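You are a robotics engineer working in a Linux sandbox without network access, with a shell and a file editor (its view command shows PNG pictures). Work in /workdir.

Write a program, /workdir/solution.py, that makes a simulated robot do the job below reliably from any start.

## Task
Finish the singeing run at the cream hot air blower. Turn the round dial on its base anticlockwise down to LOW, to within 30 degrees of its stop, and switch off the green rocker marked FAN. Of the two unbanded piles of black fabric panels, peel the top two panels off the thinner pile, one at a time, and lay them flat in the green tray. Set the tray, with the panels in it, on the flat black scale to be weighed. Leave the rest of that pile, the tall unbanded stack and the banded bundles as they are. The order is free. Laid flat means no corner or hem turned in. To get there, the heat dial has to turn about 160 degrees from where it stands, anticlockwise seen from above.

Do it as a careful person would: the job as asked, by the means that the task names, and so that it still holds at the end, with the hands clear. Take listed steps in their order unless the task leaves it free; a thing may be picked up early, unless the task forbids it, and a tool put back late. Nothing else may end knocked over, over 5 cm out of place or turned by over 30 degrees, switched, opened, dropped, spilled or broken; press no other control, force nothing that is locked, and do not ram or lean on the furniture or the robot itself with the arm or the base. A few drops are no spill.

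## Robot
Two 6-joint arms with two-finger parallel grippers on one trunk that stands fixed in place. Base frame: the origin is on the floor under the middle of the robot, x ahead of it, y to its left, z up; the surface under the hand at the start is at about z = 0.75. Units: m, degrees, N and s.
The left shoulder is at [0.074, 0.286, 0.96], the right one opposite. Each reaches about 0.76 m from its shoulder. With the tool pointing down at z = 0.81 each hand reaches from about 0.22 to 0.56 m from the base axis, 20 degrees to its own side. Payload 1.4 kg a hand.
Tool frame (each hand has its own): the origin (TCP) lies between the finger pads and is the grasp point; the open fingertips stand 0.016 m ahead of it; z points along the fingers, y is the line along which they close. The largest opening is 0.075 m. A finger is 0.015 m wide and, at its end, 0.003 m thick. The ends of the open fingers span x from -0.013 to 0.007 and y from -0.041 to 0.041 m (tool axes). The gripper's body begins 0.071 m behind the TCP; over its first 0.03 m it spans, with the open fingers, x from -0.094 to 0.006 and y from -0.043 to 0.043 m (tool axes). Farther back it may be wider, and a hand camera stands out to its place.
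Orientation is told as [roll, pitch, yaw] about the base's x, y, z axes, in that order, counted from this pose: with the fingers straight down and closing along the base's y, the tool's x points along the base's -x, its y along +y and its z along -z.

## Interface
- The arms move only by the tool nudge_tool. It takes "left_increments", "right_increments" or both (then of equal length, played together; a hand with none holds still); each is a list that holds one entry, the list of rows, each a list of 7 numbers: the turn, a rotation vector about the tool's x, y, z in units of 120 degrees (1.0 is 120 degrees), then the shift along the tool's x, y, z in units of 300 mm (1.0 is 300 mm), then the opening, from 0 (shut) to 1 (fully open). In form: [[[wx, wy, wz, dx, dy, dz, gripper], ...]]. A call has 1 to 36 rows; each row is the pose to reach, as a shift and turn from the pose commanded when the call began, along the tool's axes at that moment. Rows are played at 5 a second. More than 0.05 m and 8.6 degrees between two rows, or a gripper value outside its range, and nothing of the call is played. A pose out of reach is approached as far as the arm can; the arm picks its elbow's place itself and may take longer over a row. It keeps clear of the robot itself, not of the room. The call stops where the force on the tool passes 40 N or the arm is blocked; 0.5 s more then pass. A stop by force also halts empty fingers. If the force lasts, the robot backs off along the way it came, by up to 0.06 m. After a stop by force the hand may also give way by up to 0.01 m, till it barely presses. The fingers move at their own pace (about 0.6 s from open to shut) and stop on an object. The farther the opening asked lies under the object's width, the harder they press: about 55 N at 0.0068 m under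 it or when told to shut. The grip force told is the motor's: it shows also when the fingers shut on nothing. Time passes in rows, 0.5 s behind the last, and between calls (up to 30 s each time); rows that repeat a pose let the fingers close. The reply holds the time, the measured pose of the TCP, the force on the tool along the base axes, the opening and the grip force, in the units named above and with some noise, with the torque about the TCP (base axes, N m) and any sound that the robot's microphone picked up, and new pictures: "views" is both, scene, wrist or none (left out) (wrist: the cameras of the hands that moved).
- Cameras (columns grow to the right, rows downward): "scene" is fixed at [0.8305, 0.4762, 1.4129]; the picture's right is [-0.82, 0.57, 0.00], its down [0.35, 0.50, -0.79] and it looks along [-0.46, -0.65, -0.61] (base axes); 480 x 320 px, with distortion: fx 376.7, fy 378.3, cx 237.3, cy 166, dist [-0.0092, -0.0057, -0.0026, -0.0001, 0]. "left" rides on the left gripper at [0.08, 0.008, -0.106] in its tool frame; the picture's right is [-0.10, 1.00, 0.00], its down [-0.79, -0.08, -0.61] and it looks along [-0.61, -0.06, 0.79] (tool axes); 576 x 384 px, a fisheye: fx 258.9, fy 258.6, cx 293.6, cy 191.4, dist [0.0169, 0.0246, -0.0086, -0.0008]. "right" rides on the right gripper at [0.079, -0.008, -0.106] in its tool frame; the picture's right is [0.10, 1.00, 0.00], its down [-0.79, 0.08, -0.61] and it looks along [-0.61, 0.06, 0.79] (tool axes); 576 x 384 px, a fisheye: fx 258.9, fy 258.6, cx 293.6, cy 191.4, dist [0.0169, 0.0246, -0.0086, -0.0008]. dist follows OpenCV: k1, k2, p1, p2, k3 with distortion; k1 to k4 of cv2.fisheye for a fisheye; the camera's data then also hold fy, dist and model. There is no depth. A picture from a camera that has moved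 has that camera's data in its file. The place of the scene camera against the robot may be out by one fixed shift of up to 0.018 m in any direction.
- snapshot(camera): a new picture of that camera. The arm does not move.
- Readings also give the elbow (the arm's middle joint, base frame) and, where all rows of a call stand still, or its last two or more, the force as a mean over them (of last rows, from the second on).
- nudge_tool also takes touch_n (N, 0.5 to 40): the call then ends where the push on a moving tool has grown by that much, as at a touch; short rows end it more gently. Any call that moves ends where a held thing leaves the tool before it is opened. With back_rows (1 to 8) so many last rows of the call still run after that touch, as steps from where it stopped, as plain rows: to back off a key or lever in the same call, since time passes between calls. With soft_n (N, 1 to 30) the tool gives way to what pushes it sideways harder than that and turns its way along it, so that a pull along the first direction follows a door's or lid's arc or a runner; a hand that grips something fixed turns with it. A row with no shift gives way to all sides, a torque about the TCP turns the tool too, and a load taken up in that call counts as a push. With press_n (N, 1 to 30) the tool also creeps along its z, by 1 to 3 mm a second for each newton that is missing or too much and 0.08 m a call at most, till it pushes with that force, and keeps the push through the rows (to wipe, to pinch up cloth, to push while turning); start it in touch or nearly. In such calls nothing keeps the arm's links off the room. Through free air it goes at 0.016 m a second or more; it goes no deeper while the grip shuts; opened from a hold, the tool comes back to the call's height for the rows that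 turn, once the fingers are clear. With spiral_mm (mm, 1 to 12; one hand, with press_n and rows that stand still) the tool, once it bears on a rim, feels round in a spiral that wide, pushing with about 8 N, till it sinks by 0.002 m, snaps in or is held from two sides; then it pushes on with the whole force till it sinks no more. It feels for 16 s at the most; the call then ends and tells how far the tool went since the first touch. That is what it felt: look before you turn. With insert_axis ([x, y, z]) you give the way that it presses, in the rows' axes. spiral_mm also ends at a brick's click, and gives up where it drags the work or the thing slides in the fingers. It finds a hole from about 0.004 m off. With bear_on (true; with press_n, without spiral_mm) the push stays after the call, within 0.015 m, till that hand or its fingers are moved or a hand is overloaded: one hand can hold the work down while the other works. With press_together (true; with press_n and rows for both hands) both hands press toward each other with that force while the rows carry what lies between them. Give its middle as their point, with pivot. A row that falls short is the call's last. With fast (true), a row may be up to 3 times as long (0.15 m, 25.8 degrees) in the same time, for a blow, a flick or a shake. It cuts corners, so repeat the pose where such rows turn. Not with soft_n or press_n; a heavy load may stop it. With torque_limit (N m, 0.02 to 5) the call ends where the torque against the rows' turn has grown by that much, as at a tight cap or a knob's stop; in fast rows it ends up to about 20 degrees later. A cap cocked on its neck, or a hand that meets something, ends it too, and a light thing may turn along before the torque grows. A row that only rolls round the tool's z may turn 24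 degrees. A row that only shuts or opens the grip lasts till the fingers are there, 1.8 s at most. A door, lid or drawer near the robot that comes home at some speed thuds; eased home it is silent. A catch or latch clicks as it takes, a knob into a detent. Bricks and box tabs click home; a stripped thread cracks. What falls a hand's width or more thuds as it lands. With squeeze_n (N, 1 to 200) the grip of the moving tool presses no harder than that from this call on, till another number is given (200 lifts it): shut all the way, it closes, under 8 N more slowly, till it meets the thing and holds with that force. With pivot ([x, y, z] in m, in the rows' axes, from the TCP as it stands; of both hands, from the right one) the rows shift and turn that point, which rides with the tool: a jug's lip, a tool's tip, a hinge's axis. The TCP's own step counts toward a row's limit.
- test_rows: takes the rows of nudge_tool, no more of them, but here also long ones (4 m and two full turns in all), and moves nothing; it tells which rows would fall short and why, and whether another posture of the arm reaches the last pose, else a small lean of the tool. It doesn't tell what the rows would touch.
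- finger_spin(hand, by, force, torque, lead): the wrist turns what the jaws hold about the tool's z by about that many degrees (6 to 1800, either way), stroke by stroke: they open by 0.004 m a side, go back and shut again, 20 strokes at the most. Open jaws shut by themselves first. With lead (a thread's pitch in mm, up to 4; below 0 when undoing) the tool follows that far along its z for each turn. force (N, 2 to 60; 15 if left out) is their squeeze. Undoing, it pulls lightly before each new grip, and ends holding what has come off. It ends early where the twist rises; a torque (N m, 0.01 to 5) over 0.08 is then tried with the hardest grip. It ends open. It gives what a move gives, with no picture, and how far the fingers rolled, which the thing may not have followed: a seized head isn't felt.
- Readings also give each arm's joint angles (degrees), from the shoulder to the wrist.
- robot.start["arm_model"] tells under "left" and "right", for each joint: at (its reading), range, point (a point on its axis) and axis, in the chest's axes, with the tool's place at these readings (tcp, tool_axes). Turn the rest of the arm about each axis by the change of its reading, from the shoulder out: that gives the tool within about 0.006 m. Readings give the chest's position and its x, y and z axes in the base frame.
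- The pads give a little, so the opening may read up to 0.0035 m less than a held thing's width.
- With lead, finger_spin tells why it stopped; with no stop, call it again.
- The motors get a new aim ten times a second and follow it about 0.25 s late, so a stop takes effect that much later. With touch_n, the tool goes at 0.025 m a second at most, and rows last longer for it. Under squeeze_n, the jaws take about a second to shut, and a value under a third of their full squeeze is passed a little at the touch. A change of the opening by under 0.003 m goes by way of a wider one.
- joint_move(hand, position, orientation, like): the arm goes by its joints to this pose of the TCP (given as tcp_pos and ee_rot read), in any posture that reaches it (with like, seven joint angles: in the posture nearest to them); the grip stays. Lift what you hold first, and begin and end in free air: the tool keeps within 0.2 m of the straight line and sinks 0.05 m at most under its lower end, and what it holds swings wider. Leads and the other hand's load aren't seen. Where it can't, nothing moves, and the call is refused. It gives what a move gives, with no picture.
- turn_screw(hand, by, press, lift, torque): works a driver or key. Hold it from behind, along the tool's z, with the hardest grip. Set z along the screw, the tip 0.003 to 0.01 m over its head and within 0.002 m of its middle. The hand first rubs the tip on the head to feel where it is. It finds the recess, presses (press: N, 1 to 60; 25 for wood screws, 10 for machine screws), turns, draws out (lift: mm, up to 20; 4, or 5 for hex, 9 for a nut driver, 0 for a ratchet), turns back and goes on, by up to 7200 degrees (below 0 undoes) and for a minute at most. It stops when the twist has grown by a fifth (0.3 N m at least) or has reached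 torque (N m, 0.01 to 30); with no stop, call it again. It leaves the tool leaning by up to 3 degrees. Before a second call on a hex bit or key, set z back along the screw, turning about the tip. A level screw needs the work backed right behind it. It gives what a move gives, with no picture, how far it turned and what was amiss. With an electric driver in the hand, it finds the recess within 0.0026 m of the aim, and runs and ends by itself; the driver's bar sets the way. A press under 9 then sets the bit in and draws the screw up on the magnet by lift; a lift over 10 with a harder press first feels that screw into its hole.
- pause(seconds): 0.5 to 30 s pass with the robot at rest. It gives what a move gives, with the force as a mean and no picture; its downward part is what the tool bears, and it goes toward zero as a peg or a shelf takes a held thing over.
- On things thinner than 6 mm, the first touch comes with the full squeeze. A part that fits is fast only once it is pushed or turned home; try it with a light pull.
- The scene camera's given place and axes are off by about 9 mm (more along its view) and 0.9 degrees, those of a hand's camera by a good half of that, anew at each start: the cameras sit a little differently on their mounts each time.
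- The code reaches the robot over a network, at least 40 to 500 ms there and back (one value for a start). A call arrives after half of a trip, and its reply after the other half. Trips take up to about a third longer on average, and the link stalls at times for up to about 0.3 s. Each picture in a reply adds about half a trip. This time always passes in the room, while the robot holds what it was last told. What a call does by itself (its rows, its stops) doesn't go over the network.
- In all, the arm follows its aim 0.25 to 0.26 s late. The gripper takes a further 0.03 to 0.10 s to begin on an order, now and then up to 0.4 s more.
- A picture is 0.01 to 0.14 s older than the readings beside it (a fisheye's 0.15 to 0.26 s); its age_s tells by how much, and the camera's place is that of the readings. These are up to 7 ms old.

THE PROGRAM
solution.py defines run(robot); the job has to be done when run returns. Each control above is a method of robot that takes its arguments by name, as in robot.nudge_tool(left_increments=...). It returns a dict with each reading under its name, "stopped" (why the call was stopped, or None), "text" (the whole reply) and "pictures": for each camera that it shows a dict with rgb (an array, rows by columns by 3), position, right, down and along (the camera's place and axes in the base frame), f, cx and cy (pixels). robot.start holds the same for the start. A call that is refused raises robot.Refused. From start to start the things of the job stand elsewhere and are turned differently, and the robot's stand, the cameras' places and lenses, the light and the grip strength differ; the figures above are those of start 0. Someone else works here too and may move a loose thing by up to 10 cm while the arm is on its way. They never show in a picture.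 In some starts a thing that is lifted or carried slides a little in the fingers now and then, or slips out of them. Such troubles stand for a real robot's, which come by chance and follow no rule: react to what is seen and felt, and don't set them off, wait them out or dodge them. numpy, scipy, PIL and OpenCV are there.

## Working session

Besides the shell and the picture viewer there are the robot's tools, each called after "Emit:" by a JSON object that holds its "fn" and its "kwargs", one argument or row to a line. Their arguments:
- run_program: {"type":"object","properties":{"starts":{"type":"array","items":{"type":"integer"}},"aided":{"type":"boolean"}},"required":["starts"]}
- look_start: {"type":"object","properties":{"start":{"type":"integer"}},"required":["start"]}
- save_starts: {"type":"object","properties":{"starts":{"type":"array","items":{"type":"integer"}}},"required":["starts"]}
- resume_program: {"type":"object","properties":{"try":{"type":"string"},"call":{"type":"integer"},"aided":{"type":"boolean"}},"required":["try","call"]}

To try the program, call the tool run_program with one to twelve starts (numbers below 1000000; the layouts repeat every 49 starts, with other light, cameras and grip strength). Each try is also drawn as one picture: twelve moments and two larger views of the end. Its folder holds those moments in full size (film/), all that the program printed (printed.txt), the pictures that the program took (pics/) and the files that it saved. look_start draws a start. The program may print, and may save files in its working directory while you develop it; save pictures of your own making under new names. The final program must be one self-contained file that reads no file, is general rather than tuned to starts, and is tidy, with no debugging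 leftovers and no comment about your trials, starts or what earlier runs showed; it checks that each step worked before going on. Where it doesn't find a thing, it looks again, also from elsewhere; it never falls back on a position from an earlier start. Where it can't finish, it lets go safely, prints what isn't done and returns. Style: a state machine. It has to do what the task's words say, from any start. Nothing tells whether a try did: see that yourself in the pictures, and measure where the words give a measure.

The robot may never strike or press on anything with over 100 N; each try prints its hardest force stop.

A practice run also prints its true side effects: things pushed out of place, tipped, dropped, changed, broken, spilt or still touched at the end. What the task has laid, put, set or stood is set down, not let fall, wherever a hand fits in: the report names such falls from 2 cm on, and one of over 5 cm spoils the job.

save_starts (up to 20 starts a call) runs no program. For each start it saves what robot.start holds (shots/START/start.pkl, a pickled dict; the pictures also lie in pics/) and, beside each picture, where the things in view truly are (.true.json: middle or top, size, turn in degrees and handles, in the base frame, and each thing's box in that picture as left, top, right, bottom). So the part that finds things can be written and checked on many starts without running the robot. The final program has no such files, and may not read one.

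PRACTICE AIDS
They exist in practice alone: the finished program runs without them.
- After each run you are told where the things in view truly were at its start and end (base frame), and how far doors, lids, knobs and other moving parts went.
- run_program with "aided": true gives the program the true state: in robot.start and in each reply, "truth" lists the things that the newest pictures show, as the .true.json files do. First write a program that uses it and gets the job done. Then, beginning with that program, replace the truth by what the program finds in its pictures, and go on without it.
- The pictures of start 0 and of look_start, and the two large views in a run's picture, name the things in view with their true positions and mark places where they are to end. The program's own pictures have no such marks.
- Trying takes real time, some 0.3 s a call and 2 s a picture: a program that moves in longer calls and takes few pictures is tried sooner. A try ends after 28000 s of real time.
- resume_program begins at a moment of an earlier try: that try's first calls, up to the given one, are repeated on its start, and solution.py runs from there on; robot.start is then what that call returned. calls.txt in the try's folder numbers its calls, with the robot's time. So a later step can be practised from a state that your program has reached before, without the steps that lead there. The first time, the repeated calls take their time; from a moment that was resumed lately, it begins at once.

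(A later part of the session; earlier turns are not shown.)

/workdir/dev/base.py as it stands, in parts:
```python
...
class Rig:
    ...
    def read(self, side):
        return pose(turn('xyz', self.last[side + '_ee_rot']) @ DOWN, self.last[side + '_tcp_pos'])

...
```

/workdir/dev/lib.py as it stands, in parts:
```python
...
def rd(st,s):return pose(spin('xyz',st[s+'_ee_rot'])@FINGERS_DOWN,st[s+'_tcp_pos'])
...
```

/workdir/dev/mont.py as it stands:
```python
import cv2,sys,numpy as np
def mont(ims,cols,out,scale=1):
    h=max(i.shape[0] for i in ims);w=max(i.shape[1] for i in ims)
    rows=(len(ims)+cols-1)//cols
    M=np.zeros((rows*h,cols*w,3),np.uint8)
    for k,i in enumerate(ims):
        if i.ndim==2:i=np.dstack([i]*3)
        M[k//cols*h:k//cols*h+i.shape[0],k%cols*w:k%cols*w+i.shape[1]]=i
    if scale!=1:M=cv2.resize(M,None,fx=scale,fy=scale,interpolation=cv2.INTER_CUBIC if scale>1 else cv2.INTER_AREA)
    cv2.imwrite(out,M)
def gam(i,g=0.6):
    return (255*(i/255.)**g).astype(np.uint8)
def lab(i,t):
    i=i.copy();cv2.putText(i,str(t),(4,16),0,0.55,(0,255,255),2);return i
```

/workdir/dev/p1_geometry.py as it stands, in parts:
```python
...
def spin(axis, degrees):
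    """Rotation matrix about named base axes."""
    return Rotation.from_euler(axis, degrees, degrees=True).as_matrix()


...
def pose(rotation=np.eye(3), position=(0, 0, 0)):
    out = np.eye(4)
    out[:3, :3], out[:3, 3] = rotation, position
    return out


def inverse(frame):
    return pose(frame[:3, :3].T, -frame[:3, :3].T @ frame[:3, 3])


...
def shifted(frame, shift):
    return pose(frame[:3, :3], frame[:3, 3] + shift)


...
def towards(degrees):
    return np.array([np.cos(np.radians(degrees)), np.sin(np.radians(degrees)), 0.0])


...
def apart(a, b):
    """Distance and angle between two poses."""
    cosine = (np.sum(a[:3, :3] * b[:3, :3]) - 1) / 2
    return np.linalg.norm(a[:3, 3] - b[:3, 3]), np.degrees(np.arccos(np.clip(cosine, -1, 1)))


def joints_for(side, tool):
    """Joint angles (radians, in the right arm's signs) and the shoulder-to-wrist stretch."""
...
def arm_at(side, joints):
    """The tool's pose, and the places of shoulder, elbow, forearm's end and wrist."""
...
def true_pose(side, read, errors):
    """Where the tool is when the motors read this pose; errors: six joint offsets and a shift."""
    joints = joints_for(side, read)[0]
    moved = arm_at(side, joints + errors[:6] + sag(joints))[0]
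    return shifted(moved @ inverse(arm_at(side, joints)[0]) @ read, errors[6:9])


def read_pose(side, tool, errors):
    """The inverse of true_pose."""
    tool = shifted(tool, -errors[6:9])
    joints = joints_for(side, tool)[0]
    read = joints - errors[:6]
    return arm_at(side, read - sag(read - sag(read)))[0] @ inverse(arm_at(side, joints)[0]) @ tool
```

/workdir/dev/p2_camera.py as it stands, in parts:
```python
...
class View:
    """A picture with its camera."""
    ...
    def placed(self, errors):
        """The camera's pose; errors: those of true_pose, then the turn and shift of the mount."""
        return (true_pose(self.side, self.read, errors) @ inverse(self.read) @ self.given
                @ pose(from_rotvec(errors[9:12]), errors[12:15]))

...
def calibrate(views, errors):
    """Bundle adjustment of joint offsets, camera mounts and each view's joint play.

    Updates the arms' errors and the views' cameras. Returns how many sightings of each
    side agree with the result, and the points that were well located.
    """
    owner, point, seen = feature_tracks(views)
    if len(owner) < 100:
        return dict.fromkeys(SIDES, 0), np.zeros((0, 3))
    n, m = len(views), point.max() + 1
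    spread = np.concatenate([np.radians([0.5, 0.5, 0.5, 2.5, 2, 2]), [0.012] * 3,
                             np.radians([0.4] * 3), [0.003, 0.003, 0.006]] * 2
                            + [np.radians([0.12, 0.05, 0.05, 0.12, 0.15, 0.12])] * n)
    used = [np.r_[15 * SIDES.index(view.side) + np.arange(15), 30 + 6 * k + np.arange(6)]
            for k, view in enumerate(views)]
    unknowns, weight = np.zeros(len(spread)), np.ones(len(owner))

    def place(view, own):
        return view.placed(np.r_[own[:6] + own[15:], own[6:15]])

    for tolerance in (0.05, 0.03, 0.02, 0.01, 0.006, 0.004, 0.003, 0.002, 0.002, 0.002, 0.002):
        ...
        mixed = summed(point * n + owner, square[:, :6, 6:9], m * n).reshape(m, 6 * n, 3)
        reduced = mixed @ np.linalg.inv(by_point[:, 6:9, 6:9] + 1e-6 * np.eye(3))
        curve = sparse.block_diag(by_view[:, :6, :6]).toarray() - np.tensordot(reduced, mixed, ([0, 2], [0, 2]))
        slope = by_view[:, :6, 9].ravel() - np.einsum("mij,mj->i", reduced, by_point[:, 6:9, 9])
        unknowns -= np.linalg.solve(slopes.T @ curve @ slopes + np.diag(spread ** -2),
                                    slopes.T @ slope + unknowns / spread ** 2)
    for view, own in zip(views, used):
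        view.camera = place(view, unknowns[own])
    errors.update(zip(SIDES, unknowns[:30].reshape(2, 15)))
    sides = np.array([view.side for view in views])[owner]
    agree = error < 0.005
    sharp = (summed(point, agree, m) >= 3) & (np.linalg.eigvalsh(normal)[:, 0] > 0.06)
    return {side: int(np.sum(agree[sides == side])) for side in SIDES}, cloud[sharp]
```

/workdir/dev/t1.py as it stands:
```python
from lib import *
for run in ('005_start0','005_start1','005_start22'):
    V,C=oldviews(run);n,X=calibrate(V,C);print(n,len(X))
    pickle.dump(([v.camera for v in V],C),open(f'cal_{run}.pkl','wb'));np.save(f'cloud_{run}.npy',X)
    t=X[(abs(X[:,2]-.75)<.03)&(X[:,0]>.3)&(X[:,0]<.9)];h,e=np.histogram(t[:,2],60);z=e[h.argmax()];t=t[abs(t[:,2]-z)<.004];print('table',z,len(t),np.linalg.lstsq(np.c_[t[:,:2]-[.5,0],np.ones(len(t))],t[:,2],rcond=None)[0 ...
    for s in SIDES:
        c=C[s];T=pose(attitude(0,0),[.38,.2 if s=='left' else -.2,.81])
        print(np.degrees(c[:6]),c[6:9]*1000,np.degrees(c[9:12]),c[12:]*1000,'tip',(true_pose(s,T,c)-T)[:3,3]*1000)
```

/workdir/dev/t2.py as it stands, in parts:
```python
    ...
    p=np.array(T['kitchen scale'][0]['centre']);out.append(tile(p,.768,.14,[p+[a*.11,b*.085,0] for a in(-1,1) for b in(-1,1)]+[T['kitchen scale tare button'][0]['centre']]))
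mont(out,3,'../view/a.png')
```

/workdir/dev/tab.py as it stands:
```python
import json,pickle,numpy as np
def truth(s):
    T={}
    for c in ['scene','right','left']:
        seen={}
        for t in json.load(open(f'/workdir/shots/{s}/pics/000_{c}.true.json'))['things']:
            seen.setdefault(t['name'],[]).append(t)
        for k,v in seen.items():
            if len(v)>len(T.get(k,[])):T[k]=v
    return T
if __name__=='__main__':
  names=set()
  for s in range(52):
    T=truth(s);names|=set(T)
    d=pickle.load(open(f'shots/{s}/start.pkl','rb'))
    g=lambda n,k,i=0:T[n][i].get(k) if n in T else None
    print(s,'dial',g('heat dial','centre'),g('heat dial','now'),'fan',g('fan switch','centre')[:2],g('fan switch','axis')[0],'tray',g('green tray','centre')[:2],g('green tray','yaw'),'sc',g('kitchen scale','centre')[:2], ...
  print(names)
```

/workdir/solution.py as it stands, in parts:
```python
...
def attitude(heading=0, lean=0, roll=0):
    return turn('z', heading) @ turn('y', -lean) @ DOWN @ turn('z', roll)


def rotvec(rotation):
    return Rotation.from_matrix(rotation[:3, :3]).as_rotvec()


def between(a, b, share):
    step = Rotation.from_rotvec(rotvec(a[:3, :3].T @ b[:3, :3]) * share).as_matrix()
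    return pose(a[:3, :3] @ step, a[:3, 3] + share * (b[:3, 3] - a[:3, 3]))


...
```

View /workdir/view/a.png

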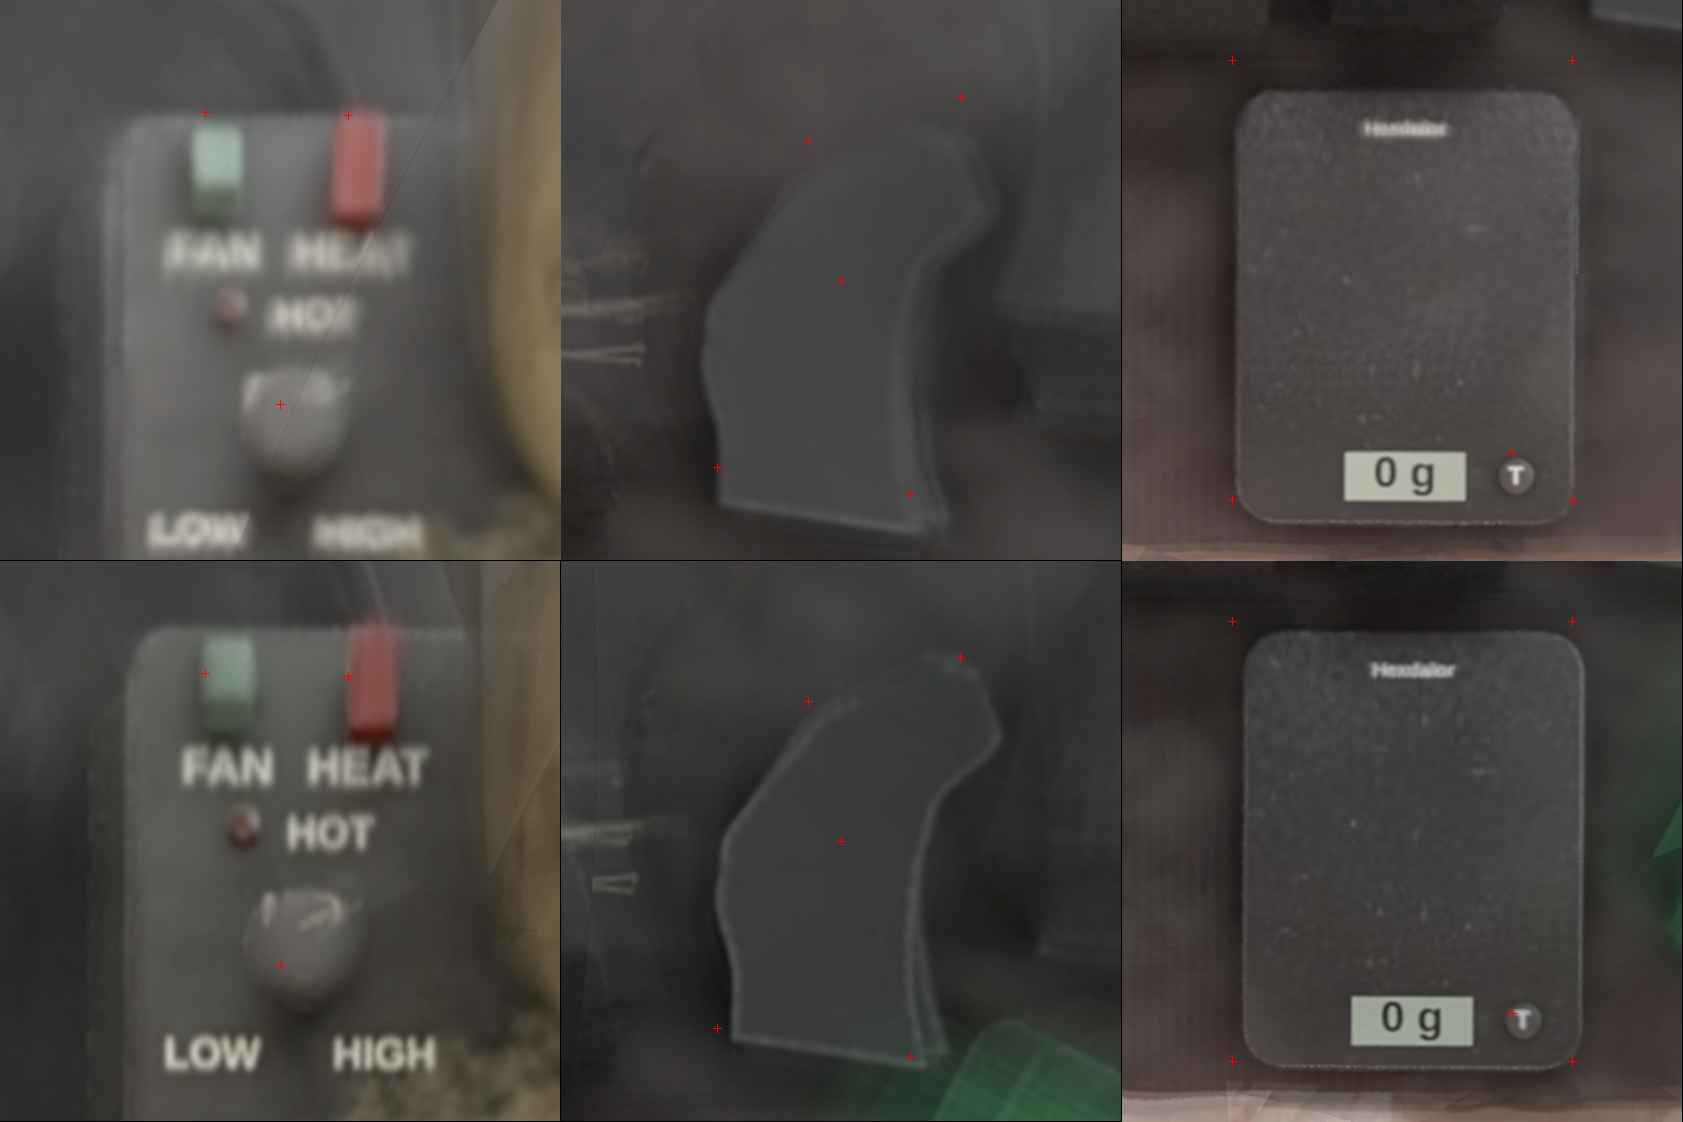

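```bash
cd /workdir/dev; python3 - <<'E'
s=open('p2_camera.py').read()
s=s.replace('[0.012] * 3','[0.004] * 3')
s=s.replace('''    def place(view, own):
        return view.placed(np.r_[own[:6] + own[15:], own[6:15]])
''','''    def centred(side, own):
        """The readings are about right in the middle of the reach, whatever the joints' offsets."""
        middle = pose(FINGERS_DOWN, SHOULDER[side] * [1, 0.7, 1] + [0.32, 0, -0.15])
        drift = true_pose(side, middle, np.r_[own[:6], 0, 0, 0])[:3, 3] - middle[:3, 3]
        return np.r_[own[:6], own[6:9] - drift, own[9:15]]

    def place(view, own):
        return view.placed(centred(view.side, own) + np.r_[own[15:], np.zeros(9)])
''')
s=s.replace("    errors.update(zip(SIDES, unknowns[:30].reshape(2, 15)))\n","    for side, own in zip(SIDES, unknowns[:30].reshape(2, 15)):\n        errors[side] = centred(side, own)\n")
open('p2_camera.py','w').write(s)
E
python3 t1.py | grep -v left; cat > t3.py <<'E'
from lib import *
for run in ('005_start0','005_start1','005_start22'):
  L=[e for e in pickle.load(open(f'/workdir/runs/{run}/log.pkl','rb')) if e['cam']!='scene']
  for s in SIDES:
    E=[e for e in L if e['cam']==s]
    qa=np.degrees([joints_for(s,e['aim'][s])[0] for e in E]);qr=np.degrees([joints_for(s,rd(e['state'],s))[0] for e in E])
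    sg=np.sign(np.diff(qa,axis=0));er=(qr-qa)[1:]
    f=np.array([np.polyfit(sg[:,j],er[:,j],1) for j in range(6)])
    print(s,'band',f[:,0].round(2),'bias',f[:,1].round(2),'res',(er-sg*f[:,0]-f[:,1]).std(0).round(2),'mm',(np.std([rd(e['state'],s)[:3,3]-e['aim'][s][:3,3] for e in E],0)*1000).round(1),'F',np.std([e['state'][s+'_force'] for e in E],0).round(1))
E
python3 t3.py
```

```text
table 0.7493548863402719 760 [-0.009 -0.002  0.749]
[-0.04   0.301  0.148  1.054  0.766  2.961] [8.682 2.333 2.576] [-0.415  0.202  0.398] [-1.102  1.823  7.881] tip [ 1.228  4.127 -0.429]
[ 0.183  0.236  0.454  2.562  0.786 -1.398] [13.221  2.032  2.673] [ 0.209 -0.109 -0.05 ] [-2.721 -5.939 -1.049] tip [-1.123 -4.296  0.312]
table 0.7510642293734228 1161 [-0.004 -0.004  0.75 ]
[-0.157 -0.238  0.005 -2.729  0.631 -2.398] [-9.837  9.139  2.145] [-0.465  0.206 -0.014] [ 0.932 -2.198  1.049] tip [ 0.16   1.676 -0.119]
[ 0.193 -0.265  0.332  4.012  1.5   -0.268] [17.457  6.061 -1.889] [-0.502  0.374  0.417] [-2.354 -1.02  10.184] tip [-0.116 -2.387  0.054]
table 0.7500163719909675 1765 [-0.007  0.     0.75 ]
[-0.289 -0.03  -0.259  0.601 -2.378 -1.729] [ 0.615 -3.546  1.189] [0.061 0.363 0.077] [ 2.376  1.041 -7.555] tip [0.345 0.626 0.228]
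[ 0.338  0.055  0.102  0.067 -0.55  -1.547] [ 2.46  -2.444  1.83 ] [-0.114  0.225 -0.118] [ 4.346  1.149 -2.039] tip [-0.501 -0.761 -0.57 ]
left band [-0.14 -0.44 -0.35 -0.15 -0.24 -0.21] bias [-0.02 -0.18  0.14 -0.06 -0.02  0.01] res [0.11 0.26 0.35 0.3  0.23 0.15] mm [1.5 1.3 2.4] F [3.5 1.5 1.8]
right band [-0.18 -0.45 -0.36 -0.28 -0.25 -0.24] bias [ 0.04 -0.09  0.1  -0.04  0.07  0.03] res [0.12 0.31 0.36 0.27 0.21 0.16] mm [1.6 1.2 1.8] F [3.3 2.  1.8]
left band [-0.14 -0.42 -0.31 -0.21 -0.26 -0.27] bias [ 0.01 -0.21  0.23 -0.08 -0.04 -0.04] res [0.17 0.31 0.5  0.39 0.23 0.21] mm [1.8 1.7 2.3] F [2.7 1.8 1.6]
right band [-0.1  -0.5  -0.52 -0.42 -0.23 -0.34] bias [ 0.01 -0.07  0.14 -0.08  0.08 -0.01] res [0.17 0.29 0.28 0.27 0.24 0.22] mm [1.8 1.2 2.2] F [2.9 1.6 1.7]
left band [-0.18 -0.49 -0.48 -0.2  -0.17 -0.29] bias [ 0.07 -0.18  0.28 -0.19  0.06 -0.02] res [0.13 0.42 0.45 0.34 0.2  0.19] mm [1.8 1.7 2.7] F [3.  1.9 1.7]
right band [-0.2  -0.42 -0.3  -0.19 -0.27 -0.26] bias [-0.05 -0.15  0.16 -0.04 -0.07 -0.03] res [0.21 0.33 0.3  0.21 0.22 0.19] mm [1.7 1.4 2.3] F [3.2 1.7 1.6]
```

```bash
cd /workdir/dev; python3 -c "import matplotlib; print(matplotlib.__version__)"; cat > t4.py <<'E'
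from lib import *
from tab import truth
X=np.vstack([np.load(f'cloud_005_start{s}.npy')-np.array(truth(s)['heat dial'][0]['centre'])*[1,1,0]-[0,0,.75] for s in (0,1,22)])
X=X[(abs(X[:,0]-.08)<.22)&(abs(X[:,1]+.05)<.25)&(X[:,2]>.006)&(X[:,2]<.4)]
out=[]
for a,b,ra,rb in((0,1,-.15,.2),(1,2,-.3,.45),(0,2,-.15,.45)):
    im=np.full((500,500,3),255,np.uint8)
    for k in range(0,500,50):
        cv2.line(im,(k,0),(k,500),(220,)*3);cv2.line(im,(0,k),(500,k),(220,)*3);cv2.putText(im,'%.2f'%(ra+k/1000),(k,495),0,.35,(0,0,0));cv2.putText(im,'%.2f'%(rb-k/1000),(0,k),0,.35,(0,0,0))
    for p in X:cv2.circle(im,(int((p[a]-ra)*1000),int((rb-p[b])*1000)),1,(255-int(p[2]*700),0,int(p[2]*700)),-1)
    out.append(im)
mont(out,3,'../view/a.png')
E
python3 t4.py
```

```text
Traceback (most recent call last):
  File "<string>", line 1, in <module>
    import matplotlib; print(matplotlib.__version__)
    ^^^^^^^^^^^^^^^^^
ModuleNotFoundError: No module named 'matplotlib'
```

View /workdir/view/a.png

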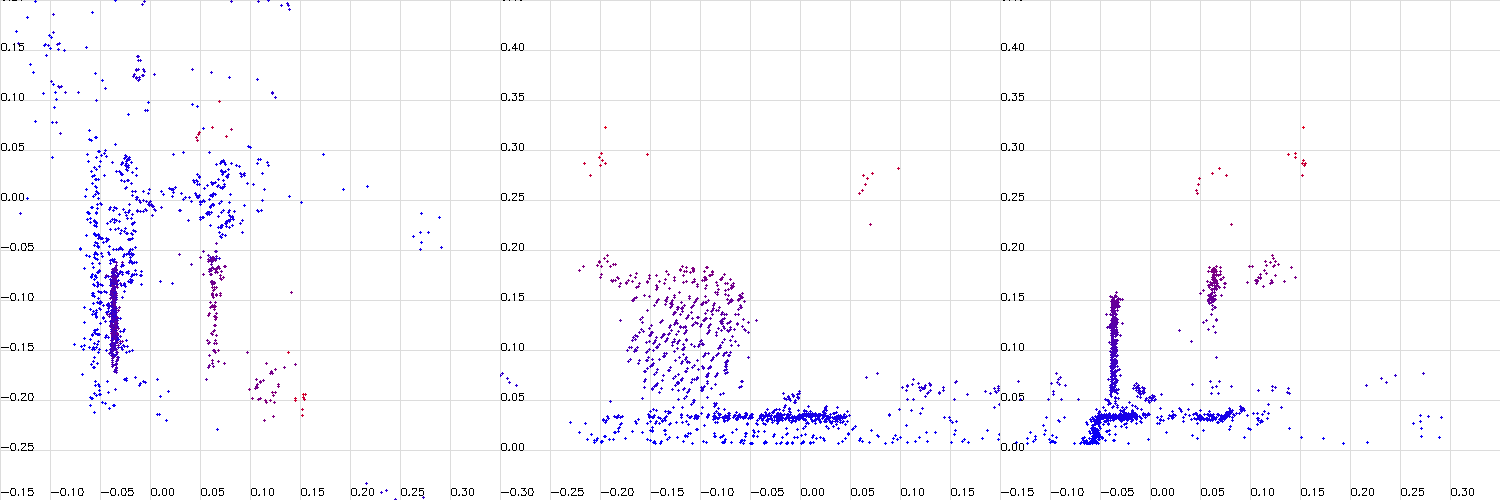

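```bash
cd /workdir/dev; cat > p3_rig.py <<'E'


# ----------------------------------------------------------------------------
# Moving the hands
# ----------------------------------------------------------------------------

class Rig:
    """The robot's hands and cameras, worked in true (calibrated) poses."""

    def __init__(self, robot):
        self.robot = robot
        self.last = robot.start
        self.errors = {side: np.zeros(15) for side in SIDES}
        self.aim = {side: self.read(side) for side in SIDES}
        self.opening = {side: min(FULL_GAP, self.gap(side)) for side in SIDES}

    def read(self, side):
        return pose(spin("xyz", self.last[side + "_ee_rot"]) @ FINGERS_DOWN, self.last[side + "_tcp_pos"])

    def tool(self, side):
        """Where the tool is."""
        return true_pose(side, self.read(side), self.errors[side])

    def aimed(self, side):
        """Where the tool was last told to be."""
        return true_pose(side, self.aim[side], self.errors[side])

    def gap(self, side):
        return self.last[side + "_finger_gap"]

    def force(self, side):
        return np.array(self.last[side + "_force"])

    def play(self, paths, **options):
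        """Play each hand's list of (pose, finger gap). Returns why it was stopped, or None."""
        for first in range(0, max(map(len, paths.values())), 36):
            rows = {}
            for side, path in paths.items():
                origin, steps = inverse(self.aim[side]), []
                for tool, gap in path[first:first + 36]:
                    self.aim[side], self.opening[side] = read_pose(side, tool, self.errors[side]), gap
                    step = origin @ self.aim[side]
                    steps.append(np.r_[np.degrees(rotvec(step)) / 120, step[:3, 3] / 0.3,
                                       np.clip(gap / FULL_GAP, 0, 1)].tolist())
                rows[side + "_increments"] = [steps]
            self.last = self.robot.nudge_tool(**rows, **options)
            if self.last["stopped"] or "press_n" in options or "soft_n" in options:
                self.aim.update({side: self.read(side) for side in paths})
            if self.last["stopped"]:
                return self.last["stopped"]
        return None

    def move(self, side, *targets, gap=None, pace=0.03, hold=0, **options):
        """Go in straight lines through the targets."""
        tools = straight(self.aimed(side), targets, pace)
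        gap = self.opening[side] if gap is None else gap
        return self.play({side: [(tool, gap) for tool in tools + tools[-1:] * hold]}, **options)

    def swing(self, targets, gap=None, **options):
        """Go by the joints to each hand's target."""
        arcs = {side: arc(side, self.aimed(side), target) for side, target in targets.items()}
        rows = max(map(len, arcs.values()))
        return self.play({side: [(tool, self.opening[side] if gap is None else gap)
                                 for tool in tools + tools[-1:] * (rows - len(tools))]
                          for side, tools in arcs.items()}, **options)

    def grip(self, side, gap, rows=3, **options):
        return self.play({side: [(self.aimed(side), gap)] * rows}, **options)

    def settle(self, side, target, within=0.001):
        """Take out what the soft joints leave between the tool and its target."""
        for _ in range(4):
            miss = target[:3, 3] - self.tool(side)[:3, 3]
            if np.linalg.norm(miss) < within:
                break
            self.move(side, shifted(self.aimed(side), miss))

    def look(self, camera):
        if camera in SIDES:
            self.last = self.robot.pause(seconds=0.5)
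        picture = self.robot.snapshot(camera=camera)["pictures"][camera]
        if camera in SIDES:
            return View(picture, camera, self.read(camera), self.errors[camera])
        return View(picture)


def straight(start, targets, pace=0.03):
    """Poses along straight lines, no more than the pace apart."""
    tools = [start]
    for target in targets:
        begin = tools[-1]
        distance, angle = apart(begin, target)
        rows = max(1, int(np.ceil(max(distance / pace, angle / min(8, 400 * pace)))))
        tools += [between(begin, target, (row + 1) / rows) for row in range(rows)]
    return tools[1:]


def arc(side, start, target):
    """Poses along the way on which all joints turn evenly."""
    a, b = joints_for(side, start)[0], joints_for(side, target)[0]
    for rows in itertools.count(2):
        tools = [arm_at(side, a + (b - a) * row / rows)[0] for row in range(rows + 1)]
        if np.all(np.max([apart(*pair) for pair in zip(tools, tools[1:])], axis=0) < (0.04, 7.5)):
            return tools[1:]


# The calibration sweep, high above the table: (swing, distance, height, turn, lean, roll).
SWEEP = ((-35, 0.30, 1.08, 0, 18, 0), (-28, 0.42, 1.12, 35, 38, -40), (-18, 0.25, 1.10, -40, 30, 20),
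         (-10, 0.42, 1.08, 0, 24, 60), (0, 0.30, 1.14, 0, 45, 0), (10, 0.42, 1.08, 0, 24, -60),
         (18, 0.25, 1.10, 40, 30, -20), (28, 0.42, 1.12, -35, 38, 40), (35, 0.30, 1.08, 0, 18, 0))


def sweep_pose(side, swing, distance, height, turn, lean, roll):
    place = SHOULDER[side] * [1, 1, 0] + distance * towards(swing) + height * UP
    return pose(attitude(swing + turn, lean, roll), place)
E
cat > devtail.py <<'E'


# ---- development only ----
import pickle as _pk
np.set_printoptions(precision=4, suppress=True, linewidth=220)


class Logged:
    def __init__(self, robot):
        self._r = robot; self.start = robot.start; self.Refused = robot.Refused
        self.log = [('start', {}, robot.start)]
        self.truth = robot.start.get('truth')

    def __getattr__(self, name):
        f = getattr(self._r, name)
        def call(**kw):
            r = f(**kw); self.log.append((name, kw, r)); self.truth = r.get('truth', self.truth)
            return r
        return call

    def save(self):
        _pk.dump(self.log, open('log.pkl', 'wb'))

    def thing(self, name):
        return [t for t in self.truth or [] if t['name'] == name]


def say(g, s, tag=''):
    L = g.last; E = g.tool(s)
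    print(f"{tag} t={L['time_s']} p={E[:3, 3]} err={((E[:3, 3] - g.aimed(s)[:3, 3]) * 1000).round(1)} "
          f"F={L[s + '_force']} gap={L[s + '_finger_gap']} g={L[s + '_grasp_force']}", L['stopped'] or '', L.get('sound', ''))


def panels(r, n=3):
    for t in sorted(r.thing('black quarter panel'), key=lambda t: -t['top_z'])[:n]:
        print('     ', t['centre'], 'top', t['top_z'], 'open', t['lies_open'], 'cz', [c[2] for c in t['own_corners']])
E
cat > ex3.py <<'E'
def run(robot):
    r = Logged(robot); g = Rig(r); V = []
    for row in SWEEP:
        g.swing({s: sweep_pose(s, *row) for s in SIDES}, gap=FULL_GAP)
        V += [g.look(s) for s in SIDES]
    n, X = calibrate(V, g.errors)
    print(n, len(X), g.errors)
    _pk.dump(g.errors, open('errors.pkl', 'wb'))
    g.swing({'left': sweep_pose('left', 0, .3, 1.0, 0, 10, 0), 'right': sweep_pose('right', -20, .22, 1.02, 0, 10, 0)})
    g.look('scene')
    import os; print(os.getcwd(), os.path.exists('/workdir/dev/lib.py'))
    r.save()
E
cat p[1-3]_*.py devtail.py ex3.py > ../solution.py; python3 -c "
from lib import *
for r in SWEEP:
    q,d=joints_for('left',sweep_pose('left',*r));print(np.degrees(q).round(),round(d,3))
"
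```

```text
[-35.   3.  77.  81.  90.   0.] 0.439
[-31.  13.  63.  73.  68. -72.] 0.47
[-13. -14.  90.  82. 111.  61.] 0.405
[-16.  21.  59.  76.  88.  55.] 0.476
[  0. -17.  90.  62.  90.   0.] 0.406
[ 16.  21.  59.  76.  92. -55.] 0.476
[ 13. -14.  90.  82.  69. -61.] 0.405
[ 31.  13.  63.  73. 112.  72.] 0.47
[35.  3. 77. 81. 90. -0.] 0.439
```

Emit:
{"fn": "run_program", "kwargs": {
  "starts": [4],
  "aided": true
}}

```text
start 4: the program ran to its end; ended at 51 s after 47 calls; force stops 0; side effects: none; picture: runs/006_start4/film.png
truly, at the start (base frame, m): heat dial middle [0.568, -0.24, 0.797], turned to 60.0 degrees (shut -110.0, open 110.0); black quarter panel middle [0.599, 0.052, 0.767], its own corners [[0.519, 0.105, 0.767], [0.507, 0.022, 0.767], [0.678, 0.001, 0.767], [0.659, 0.066, 0.767]], 100% lying open; done tray top [0.354, -0.059, 0.754], turned -115.0 degrees; black quarter panel middle [0.602, 0.051, 0.765], its own corners [[0.518, 0.096, 0.765], [0.514, 0.012, 0.765], [0.687, 0.008, 0.765], [0.661, 0.071, 0.765]], 100% lying open; green tray middle [0.354, -0.059, 0.785], turned -115.0 degrees; kitchen scale pan top [0.388, 0.2, 0.768], turned -90.0 degrees; fan switch middle [0.662, -0.216, 0.788], turned to 12.0 degrees (shut -12.0, open 12.0); kitchen scale tare button middle [0.284, 0.145, 0.769], slid to -0.0 (shut 0.0, open 0.002); kitchen scale middle [0.37, 0.2, 0.759], turned -90.0 degrees; bag of panels middle [0.406, -0.779, 0.785]; banded black bundle middle [0.6, 0.197, 0.788], turned -90.0 degrees; black quarter panel middle [0.6, 0.05, 0.762], its own corners [[0.517, 0.098, 0.762], [0.51, 0.014, 0.762], [0.683, 0.004, 0.762], [0.659, 0.068, 0.762]], 100% lying open; black quarter panel middle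 [0.6, 0.05, 0.758], its own corners [[0.518, 0.099, 0.758], [0.51, 0.015, 0.758], [0.683, 0.003, 0.758], [0.66, 0.068, 0.758]], 100% lying open; black quarter panel middle [0.602, 0.05, 0.76], its own corners [[0.521, 0.101, 0.76], [0.511, 0.018, 0.76], [0.683, 0.001, 0.76], [0.662, 0.065, 0.76]], 100% lying open; black quarter panel middle [0.602, 0.051, 0.756], its own corners [[0.521, 0.101, 0.756], [0.511, 0.018, 0.756], [0.684, 0.002, 0.756], [0.662, 0.067, 0.756]], 100% lying open; black quarter panel middle [0.602, 0.05, 0.755], its own corners [[0.52, 0.099, 0.754], [0.512, 0.016, 0.755], [0.684, 0.003, 0.754], [0.662, 0.067, 0.755]], 100% lying open
truly, at the end (base frame, m): heat dial middle [0.568, -0.24, 0.797], turned to 60.0 degrees (shut -110.0, open 110.0); black quarter panel middle [0.599, 0.052, 0.767], its own corners [[0.519, 0.105, 0.767], [0.507, 0.022, 0.767], [0.678, 0.001, 0.767], [0.659, 0.066, 0.767]], 100% lying open; done tray top [0.354, -0.059, 0.754], turned -115.0 degrees; black quarter panel middle [0.602, 0.051, 0.765], its own corners [[0.518, 0.096, 0.765], [0.514, 0.012, 0.765], [0.687, 0.008, 0.765], [0.661, 0.071, 0.765]], 100% lying open; green tray middle [0.354, -0.059, 0.785], turned -115.0 degrees; kitchen scale pan top [0.388, 0.2, 0.768], turned -90.0 degrees; fan switch middle [0.662, -0.216, 0.788], turned to 12.0 degrees (shut -12.0, open 12.0); kitchen scale middle [0.37, 0.2, 0.759], turned -90.0 degrees; kitchen scale tare button middle [0.284, 0.145, 0.769], slid to -0.0 (shut 0.0, open 0.002); white rubber band middle [0.555, 0.323, 0.786]; banded black panel middle [0.599, 0.317, 0.821], its own corners [[0.513, 0.356, 0.821], [0.52, 0.272, 0.824], [0.686, 0.281, 0.821], [0.656, 0.342, 0.821]], 100% lying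 open; banded black panel middle [0.6, 0.315, 0.819], its own corners [[0.513, 0.355, 0.819], [0.514, 0.271, 0.819], [0.687, 0.277, 0.819], [0.657, 0.338, 0.819]], 100% lying open; banded black panel middle [0.6, 0.315, 0.817], its own corners [[0.512, 0.354, 0.817], [0.514, 0.27, 0.817], [0.687, 0.277, 0.817], [0.657, 0.338, 0.817]], 100% lying open; banded black panel middle [0.6, 0.314, 0.816], its own corners [[0.513, 0.354, 0.815], [0.514, 0.27, 0.815], [0.687, 0.276, 0.815], [0.657, 0.337, 0.815]], 100% lying open; banded black panel middle [0.6, 0.314, 0.814], its own corners [[0.513, 0.355, 0.813], [0.513, 0.271, 0.813], [0.686, 0.276, 0.814], [0.657, 0.338, 0.814]], 100% lying open; banded black panel middle [0.6, 0.315, 0.812], its own corners [[0.513, 0.354, 0.812], [0.514, 0.27, 0.812], [0.687, 0.278, 0.812], [0.657, 0.339, 0.812]], 100% lying open
truly, parts that move: heat dial turns from -110 (shut) to 110 (open) degrees: 60 at the start, 60 to 60 on the way, 60 at the end; fan switch turns from -12 (shut) to 12 (open) degrees: 12 at the start, 12 to 12 on the way, 12 at the end; kitchen scale tare button slides from 0 (shut) to 2 (open) mm: -0 at the start, -0 to -0 on the way, -0 at the end; blower head turns from -12 (shut) to 20 (open) degrees: 0.1 at the start, 0.1 to 0.1 on the way, 0.1 at the end
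{'left': 1103, 'right': 1079} 439 {'left': array([ 0.    ,  0.0039, -0.0009, -0.0058,  0.0005,  0.0516, -0.0005, -0.0016,  0.0017,  0.004 ,  0.0008,  0.0016,  0.0019, -0.0004, -0.0071]), 'right': array([-0.0006,  0.0018, -0.008 ,  0.0197,  0.0073, -0.0777,  0.0027,  0.005 ,  0.0018, -0.0086, -0.0048, -0.0065, -0.0013, -0.0083, -0.0046])}
/workdir/runs/006_start4 True
```

```bash
cd /workdir/dev; tail -3 ../runs/006_start4/calls.txt | cut -c1-200; cat > ex4.py <<'E'
def run(robot):
    r = Logged(robot)
    L = _pk.load(open('/workdir/runs/006_start4/log.pkl', 'rb'))
    r.start = L[-2][2]; g = Rig(r)
    g.errors = _pk.load(open('/workdir/runs/006_start4/errors.pkl', 'rb'))
    s = 'left'
    R = attitude(-12, 24)
    def at(z, x=.545, y=.062): return pose(R, np.array([x, y, z]) - R[:, 2] * TIP)
    print(joints_for(s, at(.767)))
    g.swing({s: at(.86)}, gap=.03)
    g.move(s, at(.78)); say(g, s); g.settle(s, at(.78)); say(g, s)
    g.look(s)
    g.move(s, shifted(g.aimed(s), -UP * .03), touch_n=3, pace=.002); say(g, s, 'touch')
    g.grip(s, .03, rows=5, press_n=3); say(g, s, 'press')
    g.look(s); panels(r)
    g.grip(s, 0, rows=6, press_n=3); say(g, s, 'shut')
    g.look(s); panels(r)
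    g.move(s, at(.80), pace=.005); say(g, s, 'lift')
    g.look(s); panels(r)
    g.move(s, at(.86), pace=.01); say(g, s, 'lift')
    g.look(s); g.look('scene'); panels(r)
    g.move(s, at(.95, .52), pace=.01); say(g, s, 'lift')
    g.look(s); g.look('scene'); panels(r)
    r.save()
E
cat > show.py <<'E'
import sys,glob
from mont import *
run=sys.argv[1];F=sorted(f for f in glob.glob(f'/workdir/runs/{run}*/pics/*.png') if '/000_' not in f)
sel=eval('F'+sys.argv[2]) if len(sys.argv)>2 else F
print(len(F),[f.split('/')[-1][:-4] for f in sel])
mont([lab(gam(cv2.imread(f),.7),f.split('/')[-1][:-4]) for f in sel],int(sys.argv[3]) if len(sys.argv)>3 else 3,'/workdir/view/a.png',float(sys.argv[4]) if len(sys.argv)>4 else .85)
E
cat p[1-3]_*.py devtail.py ex4.py > ../solution.py
```

```text
45 45.3 s snapshot
46 51.0 s nudge_tool
47 51.1 s snapshot
```

Emit:
{"fn": "resume_program", "kwargs": {
  "try": "006_start4",
  "call": 47,
  "aided": true
}}

```text
start 4: the program ran to its end; ended at 79 s after 23 calls; force stops 0; side effects: none; picture: runs/007_start4/film.png
truly, at the start (base frame, m): heat dial middle [0.568, -0.24, 0.797], turned to 60.0 degrees (shut -110.0, open 110.0); black quarter panel middle [0.599, 0.052, 0.767], its own corners [[0.519, 0.105, 0.767], [0.507, 0.022, 0.767], [0.678, 0.001, 0.767], [0.659, 0.066, 0.767]], 100% lying open; done tray top [0.354, -0.059, 0.754], turned -115.0 degrees; black quarter panel middle [0.602, 0.051, 0.765], its own corners [[0.518, 0.096, 0.765], [0.514, 0.012, 0.765], [0.687, 0.008, 0.765], [0.661, 0.071, 0.765]], 100% lying open; green tray middle [0.354, -0.059, 0.785], turned -115.0 degrees; kitchen scale pan top [0.388, 0.2, 0.768], turned -90.0 degrees; fan switch middle [0.662,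 -0.216, 0.788], turned to 12.0 degrees (shut -12.0, open 12.0); kitchen scale tare button middle [0.284, 0.145, 0.769], slid to -0.0 (shut 0.0, open 0.002); kitchen scale middle [0.37, 0.2, 0.759], turned -90.0 degrees; bag of panels middle [0.406, -0.779, 0.785]; banded black bundle middle [0.6, 0.197, 0.788], turned -90.0 degrees; black quarter panel middle [0.6, 0.05, 0.762], its own corners [[0.517, 0.098, 0.762], [0.51, 0.014, 0.762], [0.683, 0.004, 0.762], [0.659, 0.068, 0.762]], 100% lying open; black quarter panel middle [0.6, 0.05, 0.758], its own corners [[0.518, 0.099, 0.758], [0.51, 0.015, 0.758], [0.683, 0.003, 0.758], [0.66, 0.068, 0.758]], 100% lying open; black quarter panel middle [0.602, 0.05, 0.76], its own corners [[0.521, 0.101, 0.76], [0.511, 0.018, 0.76], [0.683, 0.001, 0.76], [0.662, 0.065, 0.76]], 100% lying open; black quarter panel middle [0.602, 0.051, 0.756], its own corners [[0.521, 0.101, 0.756], [0.511, 0.018, 0.756], [0.684, 0.002, 0.756], [0.662, 0.067, 0.756]], 100% lying open; black quarter panel middle [0.602, 0.05, 0.755], its own corners [[0.52, 0.099, 0.754], [0.512, 0.016, 0.755], [0.684, 0.003, 0.754], [0.662, 0.067, 0.755]], 100% lying open
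truly, at the end (base frame, m): heat dial middle [0.568, -0.24, 0.797], turned to 60.0 degrees (shut -110.0, open 110.0); black quarter panel middle [0.603, 0.051, 0.767], its own corners [[0.523, 0.102, 0.767], [0.512, 0.019, 0.768], [0.684, 0.001, 0.767], [0.663, 0.066, 0.767]], 100% lying open; done tray top [0.354, -0.059, 0.754], turned -115.0 degrees; black quarter panel middle [0.603, 0.051, 0.765], its own corners [[0.518, 0.096, 0.765], [0.515, 0.012, 0.766], [0.688, 0.008, 0.765], [0.662, 0.071, 0.765]], 100% lying open; green tray middle [0.354, -0.059, 0.785], turned -115.0 degrees; kitchen scale pan top [0.388, 0.2, 0.768], turned -90.0 degrees; fan switch middle [0.662, -0.216, 0.788], turned to 12.0 degrees (shut -12.0, open 12.0); black quarter panel middle [0.602, 0.049, 0.763], its own corners [[0.52, 0.098, 0.764], [0.512, 0.015, 0.764], [0.684, 0.003, 0.764], [0.661, 0.067, 0.763]], 100% lying open; black quarter panel middle [0.6, 0.05, 0.762], its own corners [[0.517, 0.097, 0.762], [0.511, 0.014, 0.762], [0.683, 0.004, 0.762], [0.66, 0.068, 0.762]], 100% lying open; black quarter panel middle [0.602, 0.05, 0.76], its own corners [[0.521, 0.101, 0.76], [0.511, 0.018, 0.76], [0.683, 0.001, 0.76], [0.662, 0.065, 0.76]], 100% lying open; black quarter panel middle [0.6, 0.05, 0.758], its own corners [[0.518, 0.099, 0.758], [0.51, 0.015, 0.758], [0.683, 0.003, 0.758], [0.66, 0.067, 0.758]], 100% lying open; black quarter panel middle [0.602, 0.05, 0.756], its own corners [[0.521, 0.101, 0.756], [0.512, 0.017, 0.757], [0.684, 0.002, 0.756], [0.662, 0.066, 0.756]], 100% lying open; black quarter panel middle [0.602, 0.05, 0.754], its own corners [[0.52, 0.099, 0.755], [0.512, 0.016, 0.755], [0.685, 0.003, 0.754], [0.662, 0.067, 0.755]], 100% lying open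; black quarter panel middle [0.604, 0.053, 0.753], its own corners [[0.52, 0.1, 0.753], [0.514, 0.016, 0.753], [0.687, 0.008, 0.753], [0.663, 0.071, 0.753]], 100% lying open; black quarter panel middle [0.6, 0.05, 0.751], its own corners [[0.519, 0.1, 0.751], [0.509, 0.017, 0.751], [0.682, 0.001, 0.751], [0.66, 0.065, 0.751]], 100% lying open; banded black bundle middle [0.6, 0.197, 0.788], turned -90.0 degrees
truly, parts that move: heat dial turns from -110 (shut) to 110 (open) degrees: 60 at the start, 60 to 60 on the way, 60 at the end; fan switch turns from -12 (shut) to 12 (open) degrees: 12 at the start, 12 to 12 on the way, 12 at the end; kitchen scale tare button slides from 0 (shut) to 2 (open) mm: -0 at the start, -0 to -0 on the way, -0 at the end; blower head turns from -12 (shut) to 20 (open) degrees: 0.1 at the start, 0.1 to 0.1 on the way, 0.1 at the end
(array([-0.4725,  0.9906,  1.1654,  0.5796,  1.4648, -0.2413]), np.float64(0.4620033929357428))
 t=54.7 p=[0.5398 0.0628 0.7968] err=[ 1.2 -0.5  2.2] F=[-6.6, 4.0, 2.6] gap=0.0301 g=0.2  
 t=55.5 p=[0.5389 0.0625 0.7943] err=[ 1.4 -1.3  1.9] F=[0.0, -0.2, 2.6] gap=0.0301 g=0.1  
touch t=58.1 p=[0.5358 0.0635 0.7888] err=[0. 0. 0.] F=[-4.9, 2.8, -0.8] gap=0.0301 g=0.0 stopped in row 4 (left hand): the force on the tool changed by as much as was asked; the commanded pose now lies on the row's line, as far along as the tool got 
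press t=59.7 p=[0.5397 0.0629 0.7823] err=[0. 0. 0.] F=[-9.5, 4.8, 1.0] gap=0.0301 g=0.1  
      [0.599, 0.052, 0.767] top 0.767 open 1.0 cz [0.767, 0.767, 0.767, 0.767]
      [0.602, 0.051, 0.765] top 0.765 open 1.0 cz [0.765, 0.765, 0.765, 0.765]
      [0.602, 0.05, 0.764] top 0.764 open 1.0 cz [0.763, 0.763, 0.764, 0.764]
shut t=67.4 p=[0.5487 0.0594 0.7791] err=[0. 0. 0.] F=[-7.5, 3.6, 6.3] gap=0.0005 g=0.0  
      [0.604, 0.051, 0.767] top 0.769 open 1.0 cz [0.768, 0.769, 0.767, 0.767]
      [0.603, 0.051, 0.765] top 0.766 open 1.0 cz [0.766, 0.766, 0.765, 0.765]
      [0.602, 0.049, 0.763] top 0.765 open 1.0 cz [0.764, 0.765, 0.764, 0.763]
lift t=70.8 p=[0.5387 0.0636 0.7873] err=[  0.1   0.2 -27.4] F=[1.6, -1.4, -0.6] gap=0.0004 g=0.1  
      [0.603, 0.051, 0.767] top 0.768 open 1.0 cz [0.767, 0.768, 0.767, 0.767]
      [0.603, 0.051, 0.765] top 0.766 open 1.0 cz [0.765, 0.766, 0.765, 0.765]
      [0.602, 0.049, 0.763] top 0.764 open 1.0 cz [0.764, 0.764, 0.764, 0.763]
lift t=73.9 p=[0.5367 0.0655 0.8434] err=[ -1.9   2.1 -31.2] F=[-5.7, 2.7, -1.7] gap=0.0004 g=0.1  
      [0.603, 0.051, 0.767] top 0.768 open 1.0 cz [0.767, 0.768, 0.767, 0.767]
      [0.603, 0.051, 0.765] top 0.766 open 1.0 cz [0.765, 0.766, 0.765, 0.765]
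      [0.602, 0.049, 0.763] top 0.764 open 1.0 cz [0.764, 0.764, 0.764, 0.763]
lift t=77.8 p=[0.5157 0.0657 0.9351] err=[  2.1   2.4 -29.5] F=[-1.1, 1.4, -2.4] gap=0.0004 g=0.1  
      [0.603, 0.051, 0.767] top 0.768 open 1.0 cz [0.767, 0.768, 0.767, 0.767]
      [0.603, 0.051, 0.765] top 0.766 open 1.0 cz [0.765, 0.766, 0.765, 0.765]
      [0.602, 0.049, 0.763] top 0.764 open 1.0 cz [0.764, 0.764, 0.764, 0.763]
```

```bash
cd /workdir/dev; python3 show.py 007_start4 "[-8:-2]"
```

```text
9 ['062_left', '066_left', '070_left', '073_left', '077_left', '078_scene']
```

View /workdir/view/a.png

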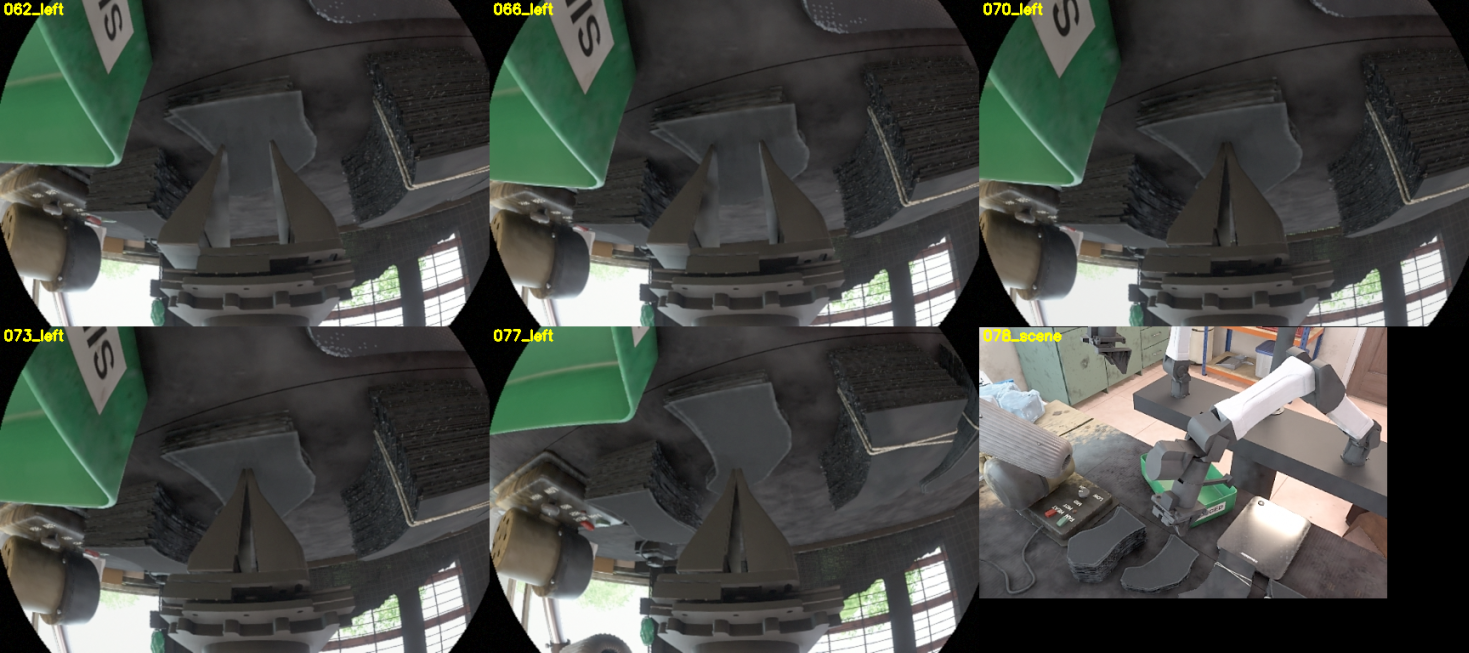

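```bash
cd /workdir/dev; cat > t3.py <<'E'
from lib import *
def jac(s,q):
    T=arm_at(s,q)[0];J=[]
    for d in np.eye(6)*1e-6:
        U=arm_at(s,q+d)[0];J.append(np.r_[U[:3,3]-T[:3,3],rotvec(U[:3,:3]@T[:3,:3].T)]*1e6)
    return np.array(J)
for run in ('005_start0','005_start1','005_start22'):
  L=[e for e in pickle.load(open(f'/workdir/runs/{run}/log.pkl','rb')) if e['cam']!='scene']
  for s in SIDES:
    E=[e for e in L if e['cam']==s]
    qa=np.array([joints_for(s,e['aim'][s])[0] for e in E]);qr=np.array([joints_for(s,rd(e['state'],s))[0] for e in E])
    tau=np.array([jac(s,q)@np.r_[e['state'][s+'_force'],e['state'][s+'_ft_torque']] for q,e in zip(qr,E)])
    print(s,(tau.std(0)/(qr-qa).std(0)).round(1),np.array([np.corrcoef(tau[:,j],(qr-qa)[:,j])[0,1] for j in range(6)]).round(2),tau.std(0).round(2))
E
python3 t3.py
```

```text
left [ 69.2  56.  145.2 164.1  14.3  22.2] [ 0.52 -0.63  0.64 -0.22 -0.26  0.4 ] [0.21 0.49 1.22 0.95 0.08 0.1 ]
right [ 63.5  48.8 147.4 140.   18.1  17.5] [ 0.39 -0.6   0.79 -0.42 -0.28  0.38] [0.23 0.46 1.29 0.92 0.1  0.09]
left [ 62.3  52.8 104.8 103.6  18.1  18.5] [ 0.38 -0.35  0.59  0.08  0.18  0.25] [0.23 0.47 1.08 0.79 0.11 0.11]
right [ 68.9  46.8 110.4  94.3  20.5  13.3] [ 0.33 -0.44  0.85 -0.56  0.06  0.46] [0.24 0.47 1.15 0.8  0.12 0.09]
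left [ 71.   42.7 100.1 124.9  25.6  17.3] [ 0.59 -0.65  0.73 -0.27  0.01  0.39] [0.27 0.47 1.13 0.84 0.12 0.1 ]
right [ 48.9  53.7 160.2 175.9  16.8  15.5] [ 0.6  -0.49  0.74 -0.06 -0.43  0.35] [0.24 0.49 1.22 0.87 0.1  0.09]
```

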